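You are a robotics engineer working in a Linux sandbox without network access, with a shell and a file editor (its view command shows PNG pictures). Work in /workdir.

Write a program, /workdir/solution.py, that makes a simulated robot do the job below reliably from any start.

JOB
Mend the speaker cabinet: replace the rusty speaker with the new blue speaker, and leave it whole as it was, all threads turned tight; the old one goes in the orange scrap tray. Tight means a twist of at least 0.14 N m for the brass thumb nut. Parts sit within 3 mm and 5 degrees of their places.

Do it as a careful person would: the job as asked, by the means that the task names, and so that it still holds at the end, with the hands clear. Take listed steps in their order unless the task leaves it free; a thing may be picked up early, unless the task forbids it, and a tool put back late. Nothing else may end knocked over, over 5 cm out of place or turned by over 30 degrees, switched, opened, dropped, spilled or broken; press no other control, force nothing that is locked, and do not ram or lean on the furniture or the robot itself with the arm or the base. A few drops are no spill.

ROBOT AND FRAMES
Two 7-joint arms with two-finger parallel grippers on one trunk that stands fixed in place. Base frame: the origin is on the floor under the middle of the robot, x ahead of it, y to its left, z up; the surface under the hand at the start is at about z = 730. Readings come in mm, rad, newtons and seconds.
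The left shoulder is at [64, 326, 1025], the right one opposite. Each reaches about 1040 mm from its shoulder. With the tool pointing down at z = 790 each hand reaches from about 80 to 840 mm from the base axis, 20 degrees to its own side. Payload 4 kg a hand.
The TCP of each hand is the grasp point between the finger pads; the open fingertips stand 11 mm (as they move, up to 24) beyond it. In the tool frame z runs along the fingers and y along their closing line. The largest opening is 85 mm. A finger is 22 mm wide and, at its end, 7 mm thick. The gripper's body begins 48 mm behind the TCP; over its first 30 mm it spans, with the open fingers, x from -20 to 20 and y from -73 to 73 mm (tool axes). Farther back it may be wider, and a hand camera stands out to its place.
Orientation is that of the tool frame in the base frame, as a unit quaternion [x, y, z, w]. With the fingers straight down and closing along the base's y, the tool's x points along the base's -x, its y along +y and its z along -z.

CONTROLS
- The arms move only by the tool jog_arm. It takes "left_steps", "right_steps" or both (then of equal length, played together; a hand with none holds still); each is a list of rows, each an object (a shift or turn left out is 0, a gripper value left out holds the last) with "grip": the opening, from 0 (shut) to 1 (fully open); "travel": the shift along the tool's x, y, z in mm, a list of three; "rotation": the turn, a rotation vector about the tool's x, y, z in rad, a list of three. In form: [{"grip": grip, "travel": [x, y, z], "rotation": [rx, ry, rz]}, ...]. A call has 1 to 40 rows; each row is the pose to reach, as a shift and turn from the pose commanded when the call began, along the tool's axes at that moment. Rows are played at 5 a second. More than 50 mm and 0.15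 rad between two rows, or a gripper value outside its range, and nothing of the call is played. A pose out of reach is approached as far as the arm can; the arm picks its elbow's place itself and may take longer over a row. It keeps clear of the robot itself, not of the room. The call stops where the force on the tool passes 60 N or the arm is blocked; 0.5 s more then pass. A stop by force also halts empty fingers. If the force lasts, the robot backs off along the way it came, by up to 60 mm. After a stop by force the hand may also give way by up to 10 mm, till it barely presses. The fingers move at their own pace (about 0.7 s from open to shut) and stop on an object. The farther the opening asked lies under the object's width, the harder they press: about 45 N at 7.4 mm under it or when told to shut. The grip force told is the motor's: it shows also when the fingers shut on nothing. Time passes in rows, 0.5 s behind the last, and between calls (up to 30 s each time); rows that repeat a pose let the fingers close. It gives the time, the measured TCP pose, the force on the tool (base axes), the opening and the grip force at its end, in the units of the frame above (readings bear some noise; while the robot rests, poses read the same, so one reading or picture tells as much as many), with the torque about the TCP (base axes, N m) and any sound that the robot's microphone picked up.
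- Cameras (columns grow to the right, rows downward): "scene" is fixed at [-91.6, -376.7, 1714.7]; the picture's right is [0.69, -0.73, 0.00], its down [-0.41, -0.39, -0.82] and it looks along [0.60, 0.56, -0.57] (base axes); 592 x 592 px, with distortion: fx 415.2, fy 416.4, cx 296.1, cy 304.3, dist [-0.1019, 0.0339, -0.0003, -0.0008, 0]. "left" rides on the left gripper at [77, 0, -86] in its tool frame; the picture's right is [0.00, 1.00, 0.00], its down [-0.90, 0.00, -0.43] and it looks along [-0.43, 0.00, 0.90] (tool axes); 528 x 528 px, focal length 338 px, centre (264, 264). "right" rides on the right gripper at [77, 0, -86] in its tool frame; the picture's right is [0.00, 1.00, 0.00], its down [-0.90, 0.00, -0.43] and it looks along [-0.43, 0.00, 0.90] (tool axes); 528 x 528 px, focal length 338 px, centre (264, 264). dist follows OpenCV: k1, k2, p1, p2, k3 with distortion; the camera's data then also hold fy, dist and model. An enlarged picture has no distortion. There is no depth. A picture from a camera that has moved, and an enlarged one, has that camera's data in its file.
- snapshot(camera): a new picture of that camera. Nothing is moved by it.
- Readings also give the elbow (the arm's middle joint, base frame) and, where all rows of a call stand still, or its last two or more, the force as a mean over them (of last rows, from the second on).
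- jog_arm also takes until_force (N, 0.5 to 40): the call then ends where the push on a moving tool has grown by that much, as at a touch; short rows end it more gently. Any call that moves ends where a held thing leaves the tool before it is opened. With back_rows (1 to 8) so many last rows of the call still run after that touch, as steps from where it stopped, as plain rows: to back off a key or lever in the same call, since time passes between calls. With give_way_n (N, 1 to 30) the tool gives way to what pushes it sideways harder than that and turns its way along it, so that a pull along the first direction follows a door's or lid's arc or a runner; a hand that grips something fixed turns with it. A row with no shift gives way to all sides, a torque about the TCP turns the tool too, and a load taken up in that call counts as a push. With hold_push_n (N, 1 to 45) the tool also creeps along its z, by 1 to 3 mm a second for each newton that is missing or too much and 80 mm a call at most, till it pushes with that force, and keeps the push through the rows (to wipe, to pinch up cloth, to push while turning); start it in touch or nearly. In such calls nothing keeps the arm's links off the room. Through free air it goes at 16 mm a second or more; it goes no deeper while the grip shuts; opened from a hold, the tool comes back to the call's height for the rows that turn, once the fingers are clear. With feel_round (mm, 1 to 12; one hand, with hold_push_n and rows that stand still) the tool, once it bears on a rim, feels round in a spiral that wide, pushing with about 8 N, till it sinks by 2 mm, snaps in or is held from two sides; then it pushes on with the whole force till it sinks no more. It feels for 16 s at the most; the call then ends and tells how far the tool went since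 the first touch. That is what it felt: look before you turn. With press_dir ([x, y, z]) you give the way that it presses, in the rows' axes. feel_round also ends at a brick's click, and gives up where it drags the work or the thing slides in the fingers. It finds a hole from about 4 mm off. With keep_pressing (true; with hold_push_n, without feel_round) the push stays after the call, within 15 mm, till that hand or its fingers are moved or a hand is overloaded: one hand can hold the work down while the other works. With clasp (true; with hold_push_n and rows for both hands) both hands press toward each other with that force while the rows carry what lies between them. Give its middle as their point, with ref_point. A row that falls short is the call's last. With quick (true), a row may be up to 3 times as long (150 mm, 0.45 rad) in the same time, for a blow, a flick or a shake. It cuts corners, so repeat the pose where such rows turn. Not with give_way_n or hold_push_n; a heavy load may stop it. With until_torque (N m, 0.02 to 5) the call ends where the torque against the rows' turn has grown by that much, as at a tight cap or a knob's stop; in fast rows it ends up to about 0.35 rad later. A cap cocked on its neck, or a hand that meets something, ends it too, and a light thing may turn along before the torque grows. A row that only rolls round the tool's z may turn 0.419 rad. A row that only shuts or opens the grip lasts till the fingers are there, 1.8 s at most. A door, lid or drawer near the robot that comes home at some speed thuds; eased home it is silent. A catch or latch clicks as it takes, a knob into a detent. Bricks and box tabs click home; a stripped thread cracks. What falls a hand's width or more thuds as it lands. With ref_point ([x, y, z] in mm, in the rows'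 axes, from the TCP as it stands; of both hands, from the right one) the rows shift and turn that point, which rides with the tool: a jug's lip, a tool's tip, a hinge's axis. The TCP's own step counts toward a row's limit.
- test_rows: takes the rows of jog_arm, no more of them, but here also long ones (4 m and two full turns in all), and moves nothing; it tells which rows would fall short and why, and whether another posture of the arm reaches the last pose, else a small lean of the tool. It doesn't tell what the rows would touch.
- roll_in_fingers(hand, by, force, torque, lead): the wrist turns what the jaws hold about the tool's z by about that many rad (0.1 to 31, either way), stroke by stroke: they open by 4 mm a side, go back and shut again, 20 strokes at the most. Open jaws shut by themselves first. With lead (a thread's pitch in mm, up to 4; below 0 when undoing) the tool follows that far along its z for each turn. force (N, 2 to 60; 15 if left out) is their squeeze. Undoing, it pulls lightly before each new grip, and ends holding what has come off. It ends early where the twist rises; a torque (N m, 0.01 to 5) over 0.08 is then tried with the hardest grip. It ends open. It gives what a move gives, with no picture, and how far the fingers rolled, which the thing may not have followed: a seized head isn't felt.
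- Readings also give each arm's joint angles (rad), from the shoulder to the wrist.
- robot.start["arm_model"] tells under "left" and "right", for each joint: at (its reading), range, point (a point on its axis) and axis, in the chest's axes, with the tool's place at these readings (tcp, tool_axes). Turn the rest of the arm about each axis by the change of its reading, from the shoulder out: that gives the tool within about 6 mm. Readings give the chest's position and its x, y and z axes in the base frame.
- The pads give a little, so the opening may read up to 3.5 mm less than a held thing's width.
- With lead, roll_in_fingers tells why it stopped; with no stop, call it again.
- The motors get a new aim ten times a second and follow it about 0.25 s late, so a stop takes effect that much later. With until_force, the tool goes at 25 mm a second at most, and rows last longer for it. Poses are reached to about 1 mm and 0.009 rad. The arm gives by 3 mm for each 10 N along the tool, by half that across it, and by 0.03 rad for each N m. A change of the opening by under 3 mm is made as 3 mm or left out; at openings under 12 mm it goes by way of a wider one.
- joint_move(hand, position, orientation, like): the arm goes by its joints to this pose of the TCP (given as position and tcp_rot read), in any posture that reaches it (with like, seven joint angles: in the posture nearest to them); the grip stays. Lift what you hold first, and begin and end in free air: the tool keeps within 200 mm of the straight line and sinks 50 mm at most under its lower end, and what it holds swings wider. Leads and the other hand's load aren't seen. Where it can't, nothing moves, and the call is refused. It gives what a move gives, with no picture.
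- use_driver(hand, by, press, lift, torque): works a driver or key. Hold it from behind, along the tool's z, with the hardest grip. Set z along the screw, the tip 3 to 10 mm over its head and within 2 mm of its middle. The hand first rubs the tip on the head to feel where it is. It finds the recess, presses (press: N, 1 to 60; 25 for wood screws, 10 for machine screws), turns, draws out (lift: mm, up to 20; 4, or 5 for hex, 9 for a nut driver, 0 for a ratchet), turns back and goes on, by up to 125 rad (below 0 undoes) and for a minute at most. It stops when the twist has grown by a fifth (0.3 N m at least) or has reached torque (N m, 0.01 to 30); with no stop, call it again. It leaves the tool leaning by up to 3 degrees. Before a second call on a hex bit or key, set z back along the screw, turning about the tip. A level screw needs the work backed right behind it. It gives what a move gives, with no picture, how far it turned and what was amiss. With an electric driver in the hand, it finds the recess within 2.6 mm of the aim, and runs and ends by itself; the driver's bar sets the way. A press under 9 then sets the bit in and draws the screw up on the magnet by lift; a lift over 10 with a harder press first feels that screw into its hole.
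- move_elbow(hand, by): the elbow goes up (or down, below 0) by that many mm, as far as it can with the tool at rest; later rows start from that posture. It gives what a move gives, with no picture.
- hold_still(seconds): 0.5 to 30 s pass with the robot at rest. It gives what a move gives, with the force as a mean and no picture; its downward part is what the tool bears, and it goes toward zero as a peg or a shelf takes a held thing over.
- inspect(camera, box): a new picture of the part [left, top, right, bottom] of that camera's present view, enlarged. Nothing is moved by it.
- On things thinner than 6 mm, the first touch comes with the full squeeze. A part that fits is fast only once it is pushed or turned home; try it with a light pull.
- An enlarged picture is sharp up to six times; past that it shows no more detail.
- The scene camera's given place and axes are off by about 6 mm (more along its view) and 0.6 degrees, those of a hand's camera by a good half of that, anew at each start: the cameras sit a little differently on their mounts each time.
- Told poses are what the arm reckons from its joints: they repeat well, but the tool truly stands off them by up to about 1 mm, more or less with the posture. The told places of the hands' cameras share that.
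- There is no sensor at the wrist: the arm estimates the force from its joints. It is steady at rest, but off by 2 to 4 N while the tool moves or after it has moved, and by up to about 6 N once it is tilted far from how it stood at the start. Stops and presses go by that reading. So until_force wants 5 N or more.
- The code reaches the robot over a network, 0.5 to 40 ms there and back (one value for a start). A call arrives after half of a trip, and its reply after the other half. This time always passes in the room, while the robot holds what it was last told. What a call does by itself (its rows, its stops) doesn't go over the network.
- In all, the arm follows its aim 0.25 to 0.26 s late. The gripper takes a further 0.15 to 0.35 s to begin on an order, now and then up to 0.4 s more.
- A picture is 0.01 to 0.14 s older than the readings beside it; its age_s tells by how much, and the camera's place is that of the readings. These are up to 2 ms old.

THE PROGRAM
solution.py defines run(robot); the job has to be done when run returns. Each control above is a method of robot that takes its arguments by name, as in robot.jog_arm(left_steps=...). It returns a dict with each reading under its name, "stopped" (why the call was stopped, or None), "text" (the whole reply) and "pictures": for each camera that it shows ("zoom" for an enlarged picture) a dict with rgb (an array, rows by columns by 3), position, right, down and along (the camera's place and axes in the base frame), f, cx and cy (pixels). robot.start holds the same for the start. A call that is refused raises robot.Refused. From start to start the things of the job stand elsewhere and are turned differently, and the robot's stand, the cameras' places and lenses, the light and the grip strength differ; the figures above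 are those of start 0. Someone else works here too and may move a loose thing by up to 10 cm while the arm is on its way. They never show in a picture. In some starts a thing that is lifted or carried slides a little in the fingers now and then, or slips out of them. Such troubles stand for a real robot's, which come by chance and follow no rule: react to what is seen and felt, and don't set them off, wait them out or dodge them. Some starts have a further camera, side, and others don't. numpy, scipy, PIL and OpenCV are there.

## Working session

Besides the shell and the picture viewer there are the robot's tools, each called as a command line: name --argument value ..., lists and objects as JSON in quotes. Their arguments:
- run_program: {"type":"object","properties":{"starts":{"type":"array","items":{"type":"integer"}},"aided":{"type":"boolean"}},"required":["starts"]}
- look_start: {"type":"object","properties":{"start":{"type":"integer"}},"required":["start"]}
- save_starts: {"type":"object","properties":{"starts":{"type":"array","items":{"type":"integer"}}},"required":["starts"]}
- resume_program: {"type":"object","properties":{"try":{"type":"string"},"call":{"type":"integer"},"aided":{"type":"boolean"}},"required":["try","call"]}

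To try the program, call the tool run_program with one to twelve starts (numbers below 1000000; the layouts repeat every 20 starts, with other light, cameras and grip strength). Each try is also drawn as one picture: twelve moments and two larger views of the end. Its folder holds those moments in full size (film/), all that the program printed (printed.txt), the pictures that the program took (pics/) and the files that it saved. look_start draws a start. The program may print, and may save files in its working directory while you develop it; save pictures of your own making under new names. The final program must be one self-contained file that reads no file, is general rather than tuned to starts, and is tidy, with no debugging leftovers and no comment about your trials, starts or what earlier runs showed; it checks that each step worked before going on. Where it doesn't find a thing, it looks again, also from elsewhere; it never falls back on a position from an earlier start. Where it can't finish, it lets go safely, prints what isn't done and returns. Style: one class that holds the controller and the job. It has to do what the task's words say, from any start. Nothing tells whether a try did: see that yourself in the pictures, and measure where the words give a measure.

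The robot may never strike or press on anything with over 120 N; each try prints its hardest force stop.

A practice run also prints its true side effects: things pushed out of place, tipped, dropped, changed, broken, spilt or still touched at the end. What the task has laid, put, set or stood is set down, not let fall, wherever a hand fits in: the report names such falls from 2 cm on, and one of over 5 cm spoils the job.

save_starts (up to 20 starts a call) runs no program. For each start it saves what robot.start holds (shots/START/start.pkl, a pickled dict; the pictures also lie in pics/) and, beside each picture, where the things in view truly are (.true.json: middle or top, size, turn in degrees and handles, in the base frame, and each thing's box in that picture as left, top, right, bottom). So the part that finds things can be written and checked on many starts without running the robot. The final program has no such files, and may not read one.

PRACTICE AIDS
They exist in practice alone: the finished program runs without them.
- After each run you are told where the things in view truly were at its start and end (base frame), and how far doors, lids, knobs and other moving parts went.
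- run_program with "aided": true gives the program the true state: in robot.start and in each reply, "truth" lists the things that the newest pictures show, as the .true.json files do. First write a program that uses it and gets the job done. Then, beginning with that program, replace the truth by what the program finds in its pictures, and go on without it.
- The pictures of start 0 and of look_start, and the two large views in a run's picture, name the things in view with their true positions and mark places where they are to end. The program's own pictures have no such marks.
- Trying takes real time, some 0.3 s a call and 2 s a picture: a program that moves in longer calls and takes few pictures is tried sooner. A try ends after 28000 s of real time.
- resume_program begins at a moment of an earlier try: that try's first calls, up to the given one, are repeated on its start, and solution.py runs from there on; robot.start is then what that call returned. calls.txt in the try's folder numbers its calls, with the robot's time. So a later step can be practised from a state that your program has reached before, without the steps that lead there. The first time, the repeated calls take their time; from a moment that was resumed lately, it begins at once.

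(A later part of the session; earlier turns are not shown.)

```bash
cd /workdir/dev; cat p3_job.py
```

```text
    # ---------------------------------------------------------------- nuts

    @staticmethod
    def nut_hold(pose, azimuth, tilt, depth=7, aside=0):
        """The tool on a nut, with the fingertips depth past its head's middle or, across its ends, its own."""
        point, rotation = pose
        tool = facing(azimuth, tilt)
        middle = point + 6 * (1 - abs(rotation[:, 2] @ tool[:, 1])) * rotation[:, 2]
        return middle + (depth - 7 - PAD) * tool[:, 2] + aside * tool[:, 0], tool

    def nut_grasp(self, nut, pose, facings, margins=(5, 2)):
        """The first of some (azimuth, tilt) from which the fingers fit round a nut, as hold and opening."""
        for margin, (azimuth, tilt), depth, aside in product(margins, facings, (7, 3), (0, 5, -5)):
            hold = self.nut_hold(pose, azimuth, tilt, depth, aside)
            along = abs(pose[1][:, 2] @ hold[1][:, 1])
            opening = 20 * np.sqrt(1 - min(along, 1) ** 2) + 24 * along + 3 + 2 * margin
            if self.fits(hold, opening, margin, nut):
                return hold, opening
        return None

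    def azimuths(self, point, first):
        """The ways that the tool can face at a point, those near the first one first."""
        return sorted(self.bearing(point) + np.arange(-140, 141, 10), key=lambda azimuth: abs(wrap(azimuth - first)))

    def righting_grasp(self, nut, pose, margins=(5, 2)):
        """A grasp from which tilting the tool up by a quarter turn raises a nut's head."""
        heading = azimuth_of(pose[1][:, 2])
        azimuths = self.azimuths(pose[0], heading) if lean_of(pose[1]) > 150 else heading + np.array([0, 8, -8])
        return self.nut_grasp(nut, pose, list(product(azimuths, (-28, -22))), margins)

    def park_nut(self, tilt):
        """Set the held nut down on the free board with the tool at a tilt, so that it is easy to go on with."""
        nut = self.load
        spots = [self.at_cabinet(x, y, BOARD)[0] for x, y in product((10, 50, -15), (335, 285, 235, 185, 385))]
        spots = [spot for spot in spots if self.ground(spot, self.obstacles(), 33) < spot[2] + 1]
        present = self.coordinates(self.aim)[3]
        for choosy, spot in product((True, False), spots):
            for azimuth in self.azimuths(spot, present):
                rotation = facing(azimuth, tilt) @ nut.grasp[1]
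                place = spot + (10 + 2 * abs(rotation[2, 2])) * UP, rotation
                goal = self.tool_for(place)
                if self.fits(raised(goal, 4), 34, 6) and (
                        not choosy or lean_of(rotation) < 45 or self.righting_grasp(nut, place, [8])):
                    plumb = self.pose_at(np.r_[place[0] + 40 * UP, azimuth, 0, 0])
                    if tilt > 50:
                        self.travel(plumb)
                    self.put_down(goal)
                    if tilt > 50:
                        self.travel(plumb)
                    return
        raise RuntimeError(f"there is no room for {nut.name}")

    def retrieve(self, nut):
        """Bring a nut that has strayed or fallen over one step nearer to standing on the free board."""
        point, rotation = nut.pose
        lean, heading = lean_of(rotation), azimuth_of(rotation[:, 2])
        righting = lean > 45 and self.righting_grasp(nut, nut.pose)
        azimuths = (heading + np.add.outer((0, 20, -20, 45), (0, 180, 90, 270)).ravel() if 30 < lean < 150
                    else self.azimuths(point, self.bearing(point)))
        facings = [(azimuth, tilt) for tilt in (0, 15, -15, 28, -28, 40) for azimuth in azimuths]
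        grasp = righting or self.nut_grasp(nut, nut.pose, facings)
        if grasp:
            self.take(nut, *grasp)
            self.park_nut(self.coordinates(grasp[0])[4] + (min(lean, 90) if righting else 0))
        else:
            self.drag(nut)

    def drag(self, nut):
        """Draw a nut out of a nook with the shut fingertips on top of it."""
        point, others = nut.pose[0], self.obstacles(nut)
        ways = [spin(heading)[:, 0] for heading in range(0, 360, 15)]
        way = min(ways, key=lambda way: self.ground(point + np.outer(range(5, 41, 5), way), others, 14).sum())
        top = point + (10 + 2 * abs(nut.pose[1][2, 2])) * UP
        for tilt, azimuth, aside in product((15, -15, 28, -28), self.azimuths(point, azimuth_of(-way)), (2, 5)):
            tool = facing(azimuth, tilt)
            pose = top + aside * way - self.fingertip(0) * tool[:, 2] + 11 * np.sin(np.radians(tilt)) * tool[:, 0], tool
            if self.fits(pose, 0, 1.5, nut):
                self.grip(0)
                self.travel(raised(pose, 8))
                self.lower(pose)
                self.move((self.aim[0] + 22 * way - 3 * UP, tool), stride=3, until_force=15)
                self.move(raised(self.aim, 35))
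                nut.pose = point + 12 * way, nut.pose[1]
                return
        raise RuntimeError(f"{nut.name} lies out of the fingers' reach")

    def on_stud(self, nut):
        return lean_of(nut.pose[1]) < 12 and norm((self.in_cabinet(nut.pose[0]) - nut.stud)[:2]) < 5

    def turning_hold(self, point, roll, tilt):
        """The tool on a nut on its stud, with the wrist rolled from its middle."""
        return self.nut_hold((point, LEVEL), self.bearing(point) + roll, tilt, 7 - 0.15 * tilt)

    def turning_range(self, nut):
        """The least tilt with which the arm can work a nut on its stud, and how far it can swing either way."""
        point = self.at_cabinet(*nut.stud + (SEAT + THREAD) * UP)[0]
        for tilt in (0, 15, 25):
            rolls = [roll for roll in range(45, ROLL + 1, 5) if self.reaches(self.turning_hold(point, roll, tilt))]
            if rolls:
                return tilt, max(rolls)
        raise LookupError(f"the stud of {nut.name} is out of reach")

    def stroke(self, nut, sense, grip=13):
        """Turn a nut by one swing of the wrist: off its stud for sense 1 and, pushing lightly, on for -1."""
        tilt, roll = self.turning_range(nut)
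        self.move(self.turning_hold(nut.pose[0], -sense * roll, tilt))
        self.grip(grip)
        nut.pose = raised(nut.pose, max(sense * LEAD * roll / 180, SEAT - self.in_cabinet(nut.pose[0])[2]))
        self.move(self.turning_hold(nut.pose[0] + min(sense, 0) * UP, sense * roll, tilt))

    def unscrew(self, nut):
        """Turn a nut until a light pull takes it off its stud."""
        tilt, roll = self.turning_range(nut)
        hold = self.turning_hold(nut.pose[0], -roll, tilt)
        nut.pose, nut.tight = (nut.pose[0], LEVEL), False
        self.grip(32)
        self.travel(raised(hold, 22))
        self.descend(hold)
        grip = 0
        while self.in_cabinet(nut.pose[0])[2] < SEAT + THREAD + 3:
            self.stroke(nut, 1, grip)
            if self.in_cabinet(nut.pose[0])[2] > SEAT + THREAD - 0.4:
                hold, height = self.aim, self.pose()[0][2]
                self.move(raised(hold, 5), stride=2)
                if self.pose()[0][2] > height + 3:
                    nut.pose = raised(nut.pose, self.pose()[0][2] - height)
                    self.lift(nut)
                    return
                self.move(hold)
            self.grip(29)
            grip = 13
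        raise RuntimeError(f"{nut.name} does not come off")

    def thread(self, nut):
        """Put the held nut on its stud, and let go of it."""
        stud = self.thing("the stud", self.stud_outline, radius=12, level=10, match=0.35)
        stud.pose = self.at_cabinet(*nut.stud)
        tool = facing(self.bearing(stud.pose[0]) + 40 * (self.passes % 3 - 1), self.turning_range(nut)[0])
        rotation = spin(yaw_of(tool @ nut.grasp[1]))
        self.travel(raised(self.tool_for((stud.pose[0], rotation)), SEAT + THREAD + 35))
        self.refine(stud, (0, 1), (2.5, 1.5, 1, 0.6))
        place = raised((stud.pose[0], rotation), SEAT + THREAD)
        self.insert(place, STUD - FLANGE - THREAD)
        self.release(0)
        nut.pose = place

    def tighten(self, nut):
        """Run a nut down its stud and turn it tight.

        The last turn is rolled about the tool's own axis. Where the tool has to lean, that is
        only done for a short way at a time.
        """
        tilt, roll = self.turning_range(nut)
        strokes = round(5.6 * 180 / roll)
        for _ in range(8):
            for _ in range(strokes):
                self.stroke(nut, -1)
                self.grip(29)
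            holds = [self.turning_hold(nut.pose[0], 0, lean) for lean in range(tilt + 1)]
            self.move(next(hold for hold in holds if self.reaches(hold)))
            reply = self.call("roll_in_fingers", hand=self.hand, by=0.5 if tilt else 6, force=20, torque=TIGHT, lead=LEAD)
            self.aim = self.pose()
            self.grip(29)
            if "torque asked for" in reply["text"]:
                nut.tight = True
                self.move(raised(self.aim, 35))
                return
            strokes = 1
        raise RuntimeError(f"{nut.name} does not get tight")

    # ------------------------------------------------------------ speakers

    def use_nearer_hand(self, *things):
        self.use(min(HANDS, key=lambda hand: max(norm(thing.pose[0] - self.shoulders[hand]) for thing in things)))

    @staticmethod
    def magnet_hold(point, azimuth, tilt):
        """The tool on a speaker's magnet, with the fingertips 15 mm below its top."""
        tool = facing(azimuth, tilt)
        return point + (33 - 10 * tool[2, 2] + 11 * tool[2, 0]) * UP - 10 * tool[:, 2], tool

    def take_speaker(self, speaker, goal):
        """Pick a speaker up so that the arm can set it down square to a goal; returns its pose there."""
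        point, rotation = speaker.pose
        twists = wrap(yaw_of(goal[1]) - yaw_of(rotation), 90) + np.array([0, 90, -90])
        for tilt in (0, 15, 25, 35, 45):
            options = []
            for twist, azimuth in product(twists, self.azimuths(point, 0)):
                holds = self.magnet_hold(point, azimuth, tilt), self.magnet_hold(goal[0], azimuth + twist, tilt)
                if all(self.reaches(raised(hold, 70)) for hold in holds) and self.fits(holds[0], 80, 3, speaker):
                    rolls = [abs(self.coordinates(hold)[3] - self.bearing(hold[0])) for hold in holds]
                    options.append((max(rolls), holds[0], twist))
            if options:
                _, hold, twist = min(options, key=lambda option: option[0])
                self.take(speaker, hold, 80)
                return goal[0], spin(yaw_of(rotation) + twist)
        raise RuntimeError(f"{speaker.name} is out of reach")

    # ----------------------------------------------------------- the steps
    # Each returns True when it finds its work done.

    def find_cabinet(self):
        self.use("left")
        self.locate(self.panel, np.array([660, 130, self.table + RIM - TABLE], float), self.calibrate)
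        self.cabinet.pose = self.rusty.pose = raised(self.panel.pose, -RIM)
        self.table = self.cabinet.pose[0][2] + TABLE
        for nut in self.nuts:
            nut.pose = self.at_cabinet(*nut.stud + SEAT * UP)
        return True

    def find_parts(self):
        self.use("right")
        if not self.calibrate(self.panel, self.panel.pose[0]):
            return False
        for thing in (self.blue, self.tray):
            self.locate(thing, self.at_cabinet(0, -280, BOARD)[0])
        return True

    def take_panel(self):
        self.take(self.panel, compose(self.panel.pose, (26 * UP, facing(90, 0))), 38)

    def open_cabinet(self):
        self.use("left")
        self.locate(self.panel)
        if self.in_cabinet(self.panel.pose[0])[2] < 10:
            return True
        self.take_panel()
        self.put_down(self.tool_for(self.at_cabinet(-126, 290, BOARD - self.panel.bottom)))
        return False

    def remove_nut(self, nut):
        self.locate(nut)
        if lean_of(nut.pose[1]) < 12 and self.in_cabinet(nut.pose[0])[1] > 150:
            return True
        if self.on_stud(nut):
            self.unscrew(nut)
            self.park_nut(self.turning_range(nut)[0])
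        else:
            self.retrieve(nut)
        return False

    def scrap_speaker(self):
        self.use_nearer_hand(self.cabinet, self.tray)
        self.locate(self.tray)
        self.locate(self.rusty)
        point, rotation = compose(invert(self.tray.pose), self.rusty.pose)
        if norm(point[:2]) < 30 and point[2] < 8 and lean_of(rotation) < 4:
            return True
        place = self.take_speaker(self.rusty, raised(self.tray.pose, 4))
        self.travel(raised(self.tool_for(place), 40))
        place = compose(invert(self.tray.pose), place)
        if not self.refine(self.tray, FLAT, (5, 3, 2)):
            raise RuntimeError("the scrap tray is no longer where it was")
        self.check_load()
        goal = self.tool_for(compose(self.tray.pose, place))
        self.move(raised(goal, 32))
        self.lower(goal)
        self.release()
        return False

    def fit_speaker(self):
        self.use_nearer_hand(self.cabinet, self.blue)
        self.locate(self.blue)
        x, y, z = self.in_cabinet(self.blue.pose[0])
        if np.hypot(x, y) < 4 and z < 1.5 and lean_of(self.blue.pose[1]) < 1.5:
            return True
        if np.hypot(x, y) > 100 and not self.register(self.baffle_outline):
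            raise RuntimeError("the studs do not show")
        place = self.take_speaker(self.blue, self.cabinet.pose)
        self.travel(raised(self.tool_for(place), STUD + 14))
        self.insert(place, STUD)
        self.press(8)
        self.release()
        return False

    def refit_nut(self, nut):
        self.use("left")
        self.locate(nut)
        if self.on_stud(nut):
            if nut.tight and self.in_cabinet(nut.pose[0])[2] < SEAT + 1.3:
                return True
            self.unscrew(nut)
        else:
            azimuths = self.azimuths(nut.pose[0], self.bearing(nut.pose[0]) + 40 * (self.passes % 3 - 1))
            facings = list(product(azimuths, [self.turning_range(nut)[0]]))
            grasp = lean_of(nut.pose[1]) < 6 and self.nut_grasp(nut, nut.pose, facings)
            if not grasp:
                self.retrieve(nut)
                return False
            self.take(nut, *grasp)
        self.thread(nut)
        self.tighten(nut)
        return False

    def close_cabinet(self):
        self.locate(self.panel)
        x, y, z = self.in_cabinet(self.panel.pose[0])
        if "snap" in self.sounds and np.hypot(x, y) < 4 and z < RIM + 1.5:
            return True
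        self.take_panel()
        self.sounds, place = "", self.at_cabinet(0, 0, RIM + 1)
        self.travel(raised(self.tool_for(place), 22))
        self.insert(place, -self.panel.bottom)
        for force in (15, 25, 35, 44):
            if "snap" not in self.sounds:
                self.press(force)
        self.release()
        return False

    # ------------------------------------------------------------- the job

    def finish(self, step):
        """Repeat a step until it finds its work done; tells whether it did."""
        for self.passes in range(14):
            try:
                if step():
                    return True
            except (RuntimeError, LookupError, self.robot.Refused) as setback:
                print(f"Setback: {setback}.")
                try:
                    self.recover()
                except (RuntimeError, self.robot.Refused) as hitch:
                    print(f"While going clear: {hitch}.")
                if isinstance(setback, LookupError):
                    break
        return False

    def steps(self):
        return [("find the cabinet", self.find_cabinet),
                ("find the new speaker and the tray", self.find_parts),
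                ("take the back panel off", self.open_cabinet),
                *((f"take {nut.name} off", partial(self.remove_nut, nut)) for nut in self.nuts),
                ("put the rusty speaker in the tray", self.scrap_speaker),
                ("set the new speaker on the studs", self.fit_speaker),
                *((f"turn {nut.name} on tight", partial(self.refit_nut, nut)) for nut in reversed(self.nuts)),
                ("see all nuts in their seats", partial(self.register, self.fixings_outline)),
                ("snap the back panel on", self.close_cabinet)]

    def mend(self):
        steps = self.steps()
        while steps and self.finish(steps[0][1]):
            steps.pop(0)
        self.finish(lambda: self.retreat() or True)
        print("Not done: " + "; ".join(what for what, _ in steps) + "." if steps else "The cabinet is mended.")


def run(robot):
    SpeakerSwap(robot).mend()
```

```bash
cd /workdir/dev; cat wrap.py build.py sub.py an.py rp.py h_pop.py; ls /workdir /workdir/dev; ls /workdir/tries 2>/dev/null | tail -30
```

```text
# ======================= development wrapper =======================
import pickle, time, traceback, base64, zlib
np.set_printoptions(precision=1, suppress=True, linewidth=250)
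class Stop(Exception): pass
class Dev(SpeakerSwap):
    def __init__(s, robot):
        s.n = 0; s.f = open('log.txt', 'w'); s.meta = {}; s.stepno = 0; s.marks = {}
        if RESUME:
            d = pickle.loads(zlib.decompress(base64.b64decode(RESUME)))
            real = dict(robot.start); robot.start.update(d['start']); super().__init__(robot); s.state = dict(d['state']); s.state.update(real)
            for k, v in d['attrs'].items(): setattr(s, k, v)
            for t, v in zip(s.things, d['things']): vars(t).update(v)
            s.stepno = d['stepno']; s.start0 = d['start']
        else:
            super().__init__(robot)
            s.start0 = {k: v for k, v in robot.start.items() if k != 'truth'}
            s.start0['pictures'] = {h: dict(robot.start['pictures'][h], rgb=np.zeros((528, 1, 3), np.uint8)) for h in HANDS}
    def log(s, *a): print(*a, file=s.f); s.f.flush()
    def say(s, *a): s.log('##', *a); print('%.0f' % s.state['t'], *a)
    def call(s, control, **kw):
        try: o = super().call(control, **kw)
        except s.robot.Refused as e:
            s.log('REFUSED', control, e); raise
        s.n += 1; h = s.hand
        if control == 'hold_still': return o
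        if control == 'inspect':
            s.meta[s.n] = dict(hand=h, pose=s.pose(), width=s.width(), mount=s.mounts[h].copy(), offset=s.offsets[h].copy(), truth=o.get('truth'), things={t.name: t.pose for t in s.things}); s.truth = o.get('truth')
            return o
        c = s.coordinates(s.pose()); rows = kw.get(h + '_steps', [])
        s.log('%4d %6.1f %s %-4s%2d' % (s.n, o['t'], h[0], control[:4], len(rows)), s.pose()[0], c[3:], 'F', np.array(s.state[h + '_ft_force']), 'T %.2f' % s.state[h + '_torque'][2], 'w', s.width(), 'q', np.array(s.state[h + '_joint angles'])[[2, 3, 5, 6]],
              {k: v for k, v in kw.items() if k in ('until_force', 'hold_push_n', 'feel_round')} or '',
              [l[:170] for l in o['text'].split('\n') if not l.startswith(('left_', 'right_', 'chest', 'head', 't:', 'left joints', 'right joints', 'stops so far'))] or '')
        return o
    def view_from(s, picture, hand):
        v = super().view_from(picture, hand); v.n = s.n; return v
    def fit(s, views, outline, pose, free, *a, **k):
        p, q = super().fit(views, outline, pose, free, *a, **k)
        s.fits_ = getattr(s, 'fits_', []) + ['%.2f' % q]; s.last = (p, q, [v.n for v in views]); return p, q
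    def report(s, what, thing, ok):
        p = thing.pose if ok else s.last[0] if hasattr(s, 'last') else None
        s.log('   >', what, thing.name, ok, *((p[0], 'yaw %.1f lean %.1f head %.0f' % (yaw_of(p[1]), lean_of(p[1]), azimuth_of(p[1][:, 2])), s.last[2]) if p else ()), ' '.join(getattr(s, 'fits_', []))); s.fits_ = []
    def measure(s, thing, around):
        ok = super().measure(thing, around); s.report('measure', thing, ok); return ok
    def refine(s, thing, *a):
        ok = super().refine(thing, *a); s.report('refine', thing, ok); return ok
    def calibrate(s, thing, around):
        ok = super().calibrate(thing, around); s.report('calibrate', thing, ok); s.log('   mount', s.mounts[s.hand] * [1, 1, 1, 573, 573, 573], s.offsets[s.hand]); return ok
    def register(s, o):
        ok = super().register(o); s.report('register', s.cabinet, ok); return ok
    def search(s, view, thing, around, reach):
        t = time.time(); m = super().search(view, thing, around, reach); out = []
        for sc, (p, R) in m:
            if len(out) < (4 if reach > 50 else 1) and all(norm(p - o[1]) > 16 for o in out): out.append((sc, p, lean_of(R)))
        s.log('   search', thing.name, view.n, '%.1fs' % (time.time() - t), *('%.2f %s l%.0f' % o for o in out)); return m
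    def lower(s, goal):
        r = super().lower(goal); s.log('   short %.1f' % r, (s.pose()[0] - goal[0])[:2]); return r
    def recover(s):
        s.log(traceback.format_exc()[-700:]); super().recover()
    def steps(s): return super().steps()[s.stepno:LAST]
    def finish(s, step):
        s.marks[s.stepno] = dict(call=s.n, stepno=s.stepno, start=s.start0, state={k: v for k, v in s.state.items() if k not in ('pictures', 'truth')},
            attrs={k: getattr(s, k) for k in ('hand', 'aim', 'table', 'sounds')} | {k: {h: m.copy() for h, m in getattr(s, k).items()} for k in ('mounts', 'offsets')},
            things=[{k: v for k, v in vars(t).items() if k in ('pose', 'grasp', 'taken_at', 'doubted', 'tight')} for t in s.things])
        s.log('==== step', s.stepno, 'call', s.n); ok = super().finish(step); s.stepno += 1; return ok
#HOOKS
def run(robot):
    d = Job(robot)
    try: d.mend()
    except Stop: pass
    finally:
        print('t', d.state['t']); pickle.dump(dict(meta=d.meta, marks=d.marks), open('meta.pkl', 'wb'))
"build.py [final] [last=N] [hooks=file] [resume=run:step]"
import sys,pickle,zlib,base64
D='/workdir/dev/'; o=dict((a.split('=')+[1])[:2] for a in sys.argv[1:])
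s=''.join(open(D+f).read() for f in ('p0_head.py','p1_see.py','p2_move.py','p3_job.py'))
if 'final' not in o:
    res=''
    if 'resume' in o:
        run,step=o['resume'].split(':'); m=pickle.load(open(f'/workdir/runs/{run}/meta.pkl','rb'))['marks'][int(step)]
        res=base64.b64encode(zlib.compress(pickle.dumps(m))).decode(); print('resume at call',m['call'])
    hooks=open(D+o['hooks']).read() if 'hooks' in o else 'Job = Dev\n'
    s+=open(D+'wrap.py').read().replace('#HOOKS',hooks)+f"LAST={o.get('last',99)}\nRESUME={res!r}\n"
compile(s,'solution.py','exec'); open('/workdir/solution.py','w').write(s); print(len(s.split('\n')),'lines')
def sub(f,a,b):
    f='/workdir/dev/'+f; s=open(f).read(); assert s.count(a)==1,(f,a,s.count(a)); open(f,'w').write(s.replace(a,b))
"an.py RUNPREFIX : anomalies in the logs"
import sys,glob,re
for d in sorted(glob.glob(f'/workdir/runs/{sys.argv[1]}*')):
    try: L=open(d+'/log.txt').read().split('\n')
    except OSError: continue
    out=[]; step=None; low=[]; T=0; sh=[]; last=''
    for l in L:
        if l.startswith('===='): step=l.split()[2]
        m=re.match(r' *(\d+) +[\d.]+ [lr] ',l)
        if m: last=m.group(1)
        tag=f'  s{step} c{last} '
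        if l.startswith(('RuntimeError','LookupError','REFUSED','##')): out.append(tag+l[:150])
        if '   >' in l:
            if ' False' in l: out.append(tag+re.sub(r' yaw \S+| head \S+','',l.strip())[:150])
            else:
                q=max(map(float,l.split('] ')[-1].split())) if 'calibrate' not in l else float(l.split()[-1])
                if q<0.66: low.append(f"s{step}:{' '.join(l.split(' True')[0].split()[1:]).replace('the ','')}={q}")
                lean=float(re.search(r'lean (\S+)',l).group(1))
                if lean>5: out.append(tag+re.sub(r' yaw \S+','',l.strip())[:110])
        if 'short' in l and l.startswith('   short'):
            v=float(l.split()[1]); sh.append(v)
        m=re.search(r' T (\S+) ',l)
        if m: T=max(T,abs(float(m.group(1))))
        if re.search(r"feel_round|out of reach|blocked|passed its|thud|crack|left the tool",l): out.append(tag+re.sub(r' q \[[^]]*\]','',l[12:])[:210])
    print(d.split('/')[-1],'Tmax',T,'short',sh and (min(sh),max(sh)),*low); 
    if out: print('\n'.join(out))
"offline harness on the pictures of a run"
import pickle,glob,sys,time,os,json
import numpy as np
from PIL import Image
np.set_printoptions(precision=2,suppress=True,linewidth=200)
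D='/workdir/dev/'
exec(''.join(open(D+f).read() for f in ('p0_head.py','p1_see.py','p2_move.py','p3_job.py')))
NS=SimpleNamespace
class Run:
    def __init__(s,name):
        s.dir=f'/workdir/runs/{name}/'; d=pickle.load(open(s.dir+'meta.pkl','rb')); s.meta,s.marks=d['meta'],d['marks']
        fs=sorted(glob.glob(s.dir+'pics/*_zoom.png'),key=lambda f:int(os.path.basename(f).split('_')[0])); s.files=dict(zip(list(s.meta)[::-1],fs[::-1]))
        s.j=SpeakerSwap(NS(start=list(s.marks.values())[0]['start']))
    def at(s,n):
        "the controller as it was at call n"
        m=s.meta[n]; j=s.j; j.hand=m['hand']; j.mounts[j.hand]=m['mount'].copy()
        for t in j.things: t.pose=m['things'][t.name]
        if j.cabinet.pose: j.table=j.cabinet.pose[0][2]+TABLE
        j.aim=m['pose']; return j
    def view(s,n):
        m=s.meta[n]; f=s.files[n]; pic=json.load(open(f[:-3]+'json')); rgb=np.array(Image.open(f).convert('RGB'))
        return NS(hand=m['hand'],raw=rgb,rgb=cv2.GaussianBlur(rgb.astype(np.float32),(0,0),0.7),focal=pic['f'],centre=np.array([pic['cx'],pic['cy']])-0.5,n=n,
          eye=np.array(pic['position'])+m.get('offset',0),axes=Rotation.from_matrix(np.c_[pic['right'],pic['down'],pic['along']]).as_matrix(),tcp=m['pose'][0],tool=m['pose'][1],width=m['width'],truth=m['truth'])
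def draw(j,v,outline,pose,r=22,size=400,txt=''):
    p,R=pose; uv0=j.project(v,p); k=size/(2*r*v.focal/norm(p-v.eye))
    im=cv2.warpAffine(v.raw,np.array([[k,0,size/2-k*uv0[0]],[0,k,size/2-k*uv0[1]]]),(size,size),flags=cv2.INTER_CUBIC)
    for e,c in outline(R.T@(j.camera(v)[0]-p)):
        W=p+e[:,0]@R.T
        for u,ok in zip((j.project(v,W)-uv0)*k+size/2,j.visible(v,W)):
            if abs(u).max()<2000: cv2.circle(im,tuple(int(x*16) for x in u),14,(0,255,0) if ok else (255,0,0),-1,cv2.LINE_AA,4)
    cv2.putText(im,txt or str(v.n),(2,12),0,.42,(255,0,255)); return im
def sheet(ims,cols,out='/tmp/a.jpg'):
    ims=ims+[0*ims[0]]*(-len(ims)%cols); Image.fromarray(np.vstack([np.hstack(ims[i:i+cols]) for i in range(0,len(ims),cols)])).save(out,quality=88)
def raw(v,size=400):
    im=cv2.resize(v.raw,(size,size),interpolation=cv2.INTER_AREA); cv2.putText(im,str(v.n),(2,14),0,.5,(255,0,255)); return im
if __name__=='__main__':
    r=Run(sys.argv[1]); sheet([raw(r.view(int(n)),int(sys.argv[3])) for n in sys.argv[4:]],int(sys.argv[2]))
class Job(Dev):
    def steps(s): return [('a', s.find_cabinet), ('b', s.pop)]
    def pop(s):
        hold = compose(s.panel.pose, (26 * UP, facing(90, 0)))
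        s.grip(38); s.travel(raised(hold, 35)); s.descend(hold); s.call('hold_still', seconds=0.5); bare = s.burden(); s.grip(0); out = []
        for h in np.arange(1.5, 22, 1.5):
            s.move(raised(hold, h)); out.append('%.0f' % (s.burden() - bare))
            if 'pop' in s.sounds: break
        print('pull', *out, s.sounds, 'grip', s.state['left_grip_force'])
        if 'pop' not in s.sounds: s.move(hold, stride=2); s.grip(38); s.move(raised(hold, 40))
        else: s.move(hold, stride=2); s.grip(38); s.move(raised(hold, 40))
        raise Stop
/workdir:
aided_v1.py
body.py
dev
kin.py
lib.py
mont.py
pics
pk.py
runs
shots
solution.py
start0
tab.py
vt.py

/workdir/dev:
an.py
build.py
core.py
dims.py
dims2.py
dims3.py
ds.py
h_pop.py
mounts.pkl
off.py
old_p0.py
old_p1.py
p0_head.py
p1_see.py
p2_move.py
p3_job.py
rp.py
sol_013.py
sol_015.py
sub.py
t1.py
t10.py
t11.py
t12.py
t13.py
t2.py
t3.py
t4.py
t5.py
t6.py
t7.py
t8.py
t9.py
wrap.py
```

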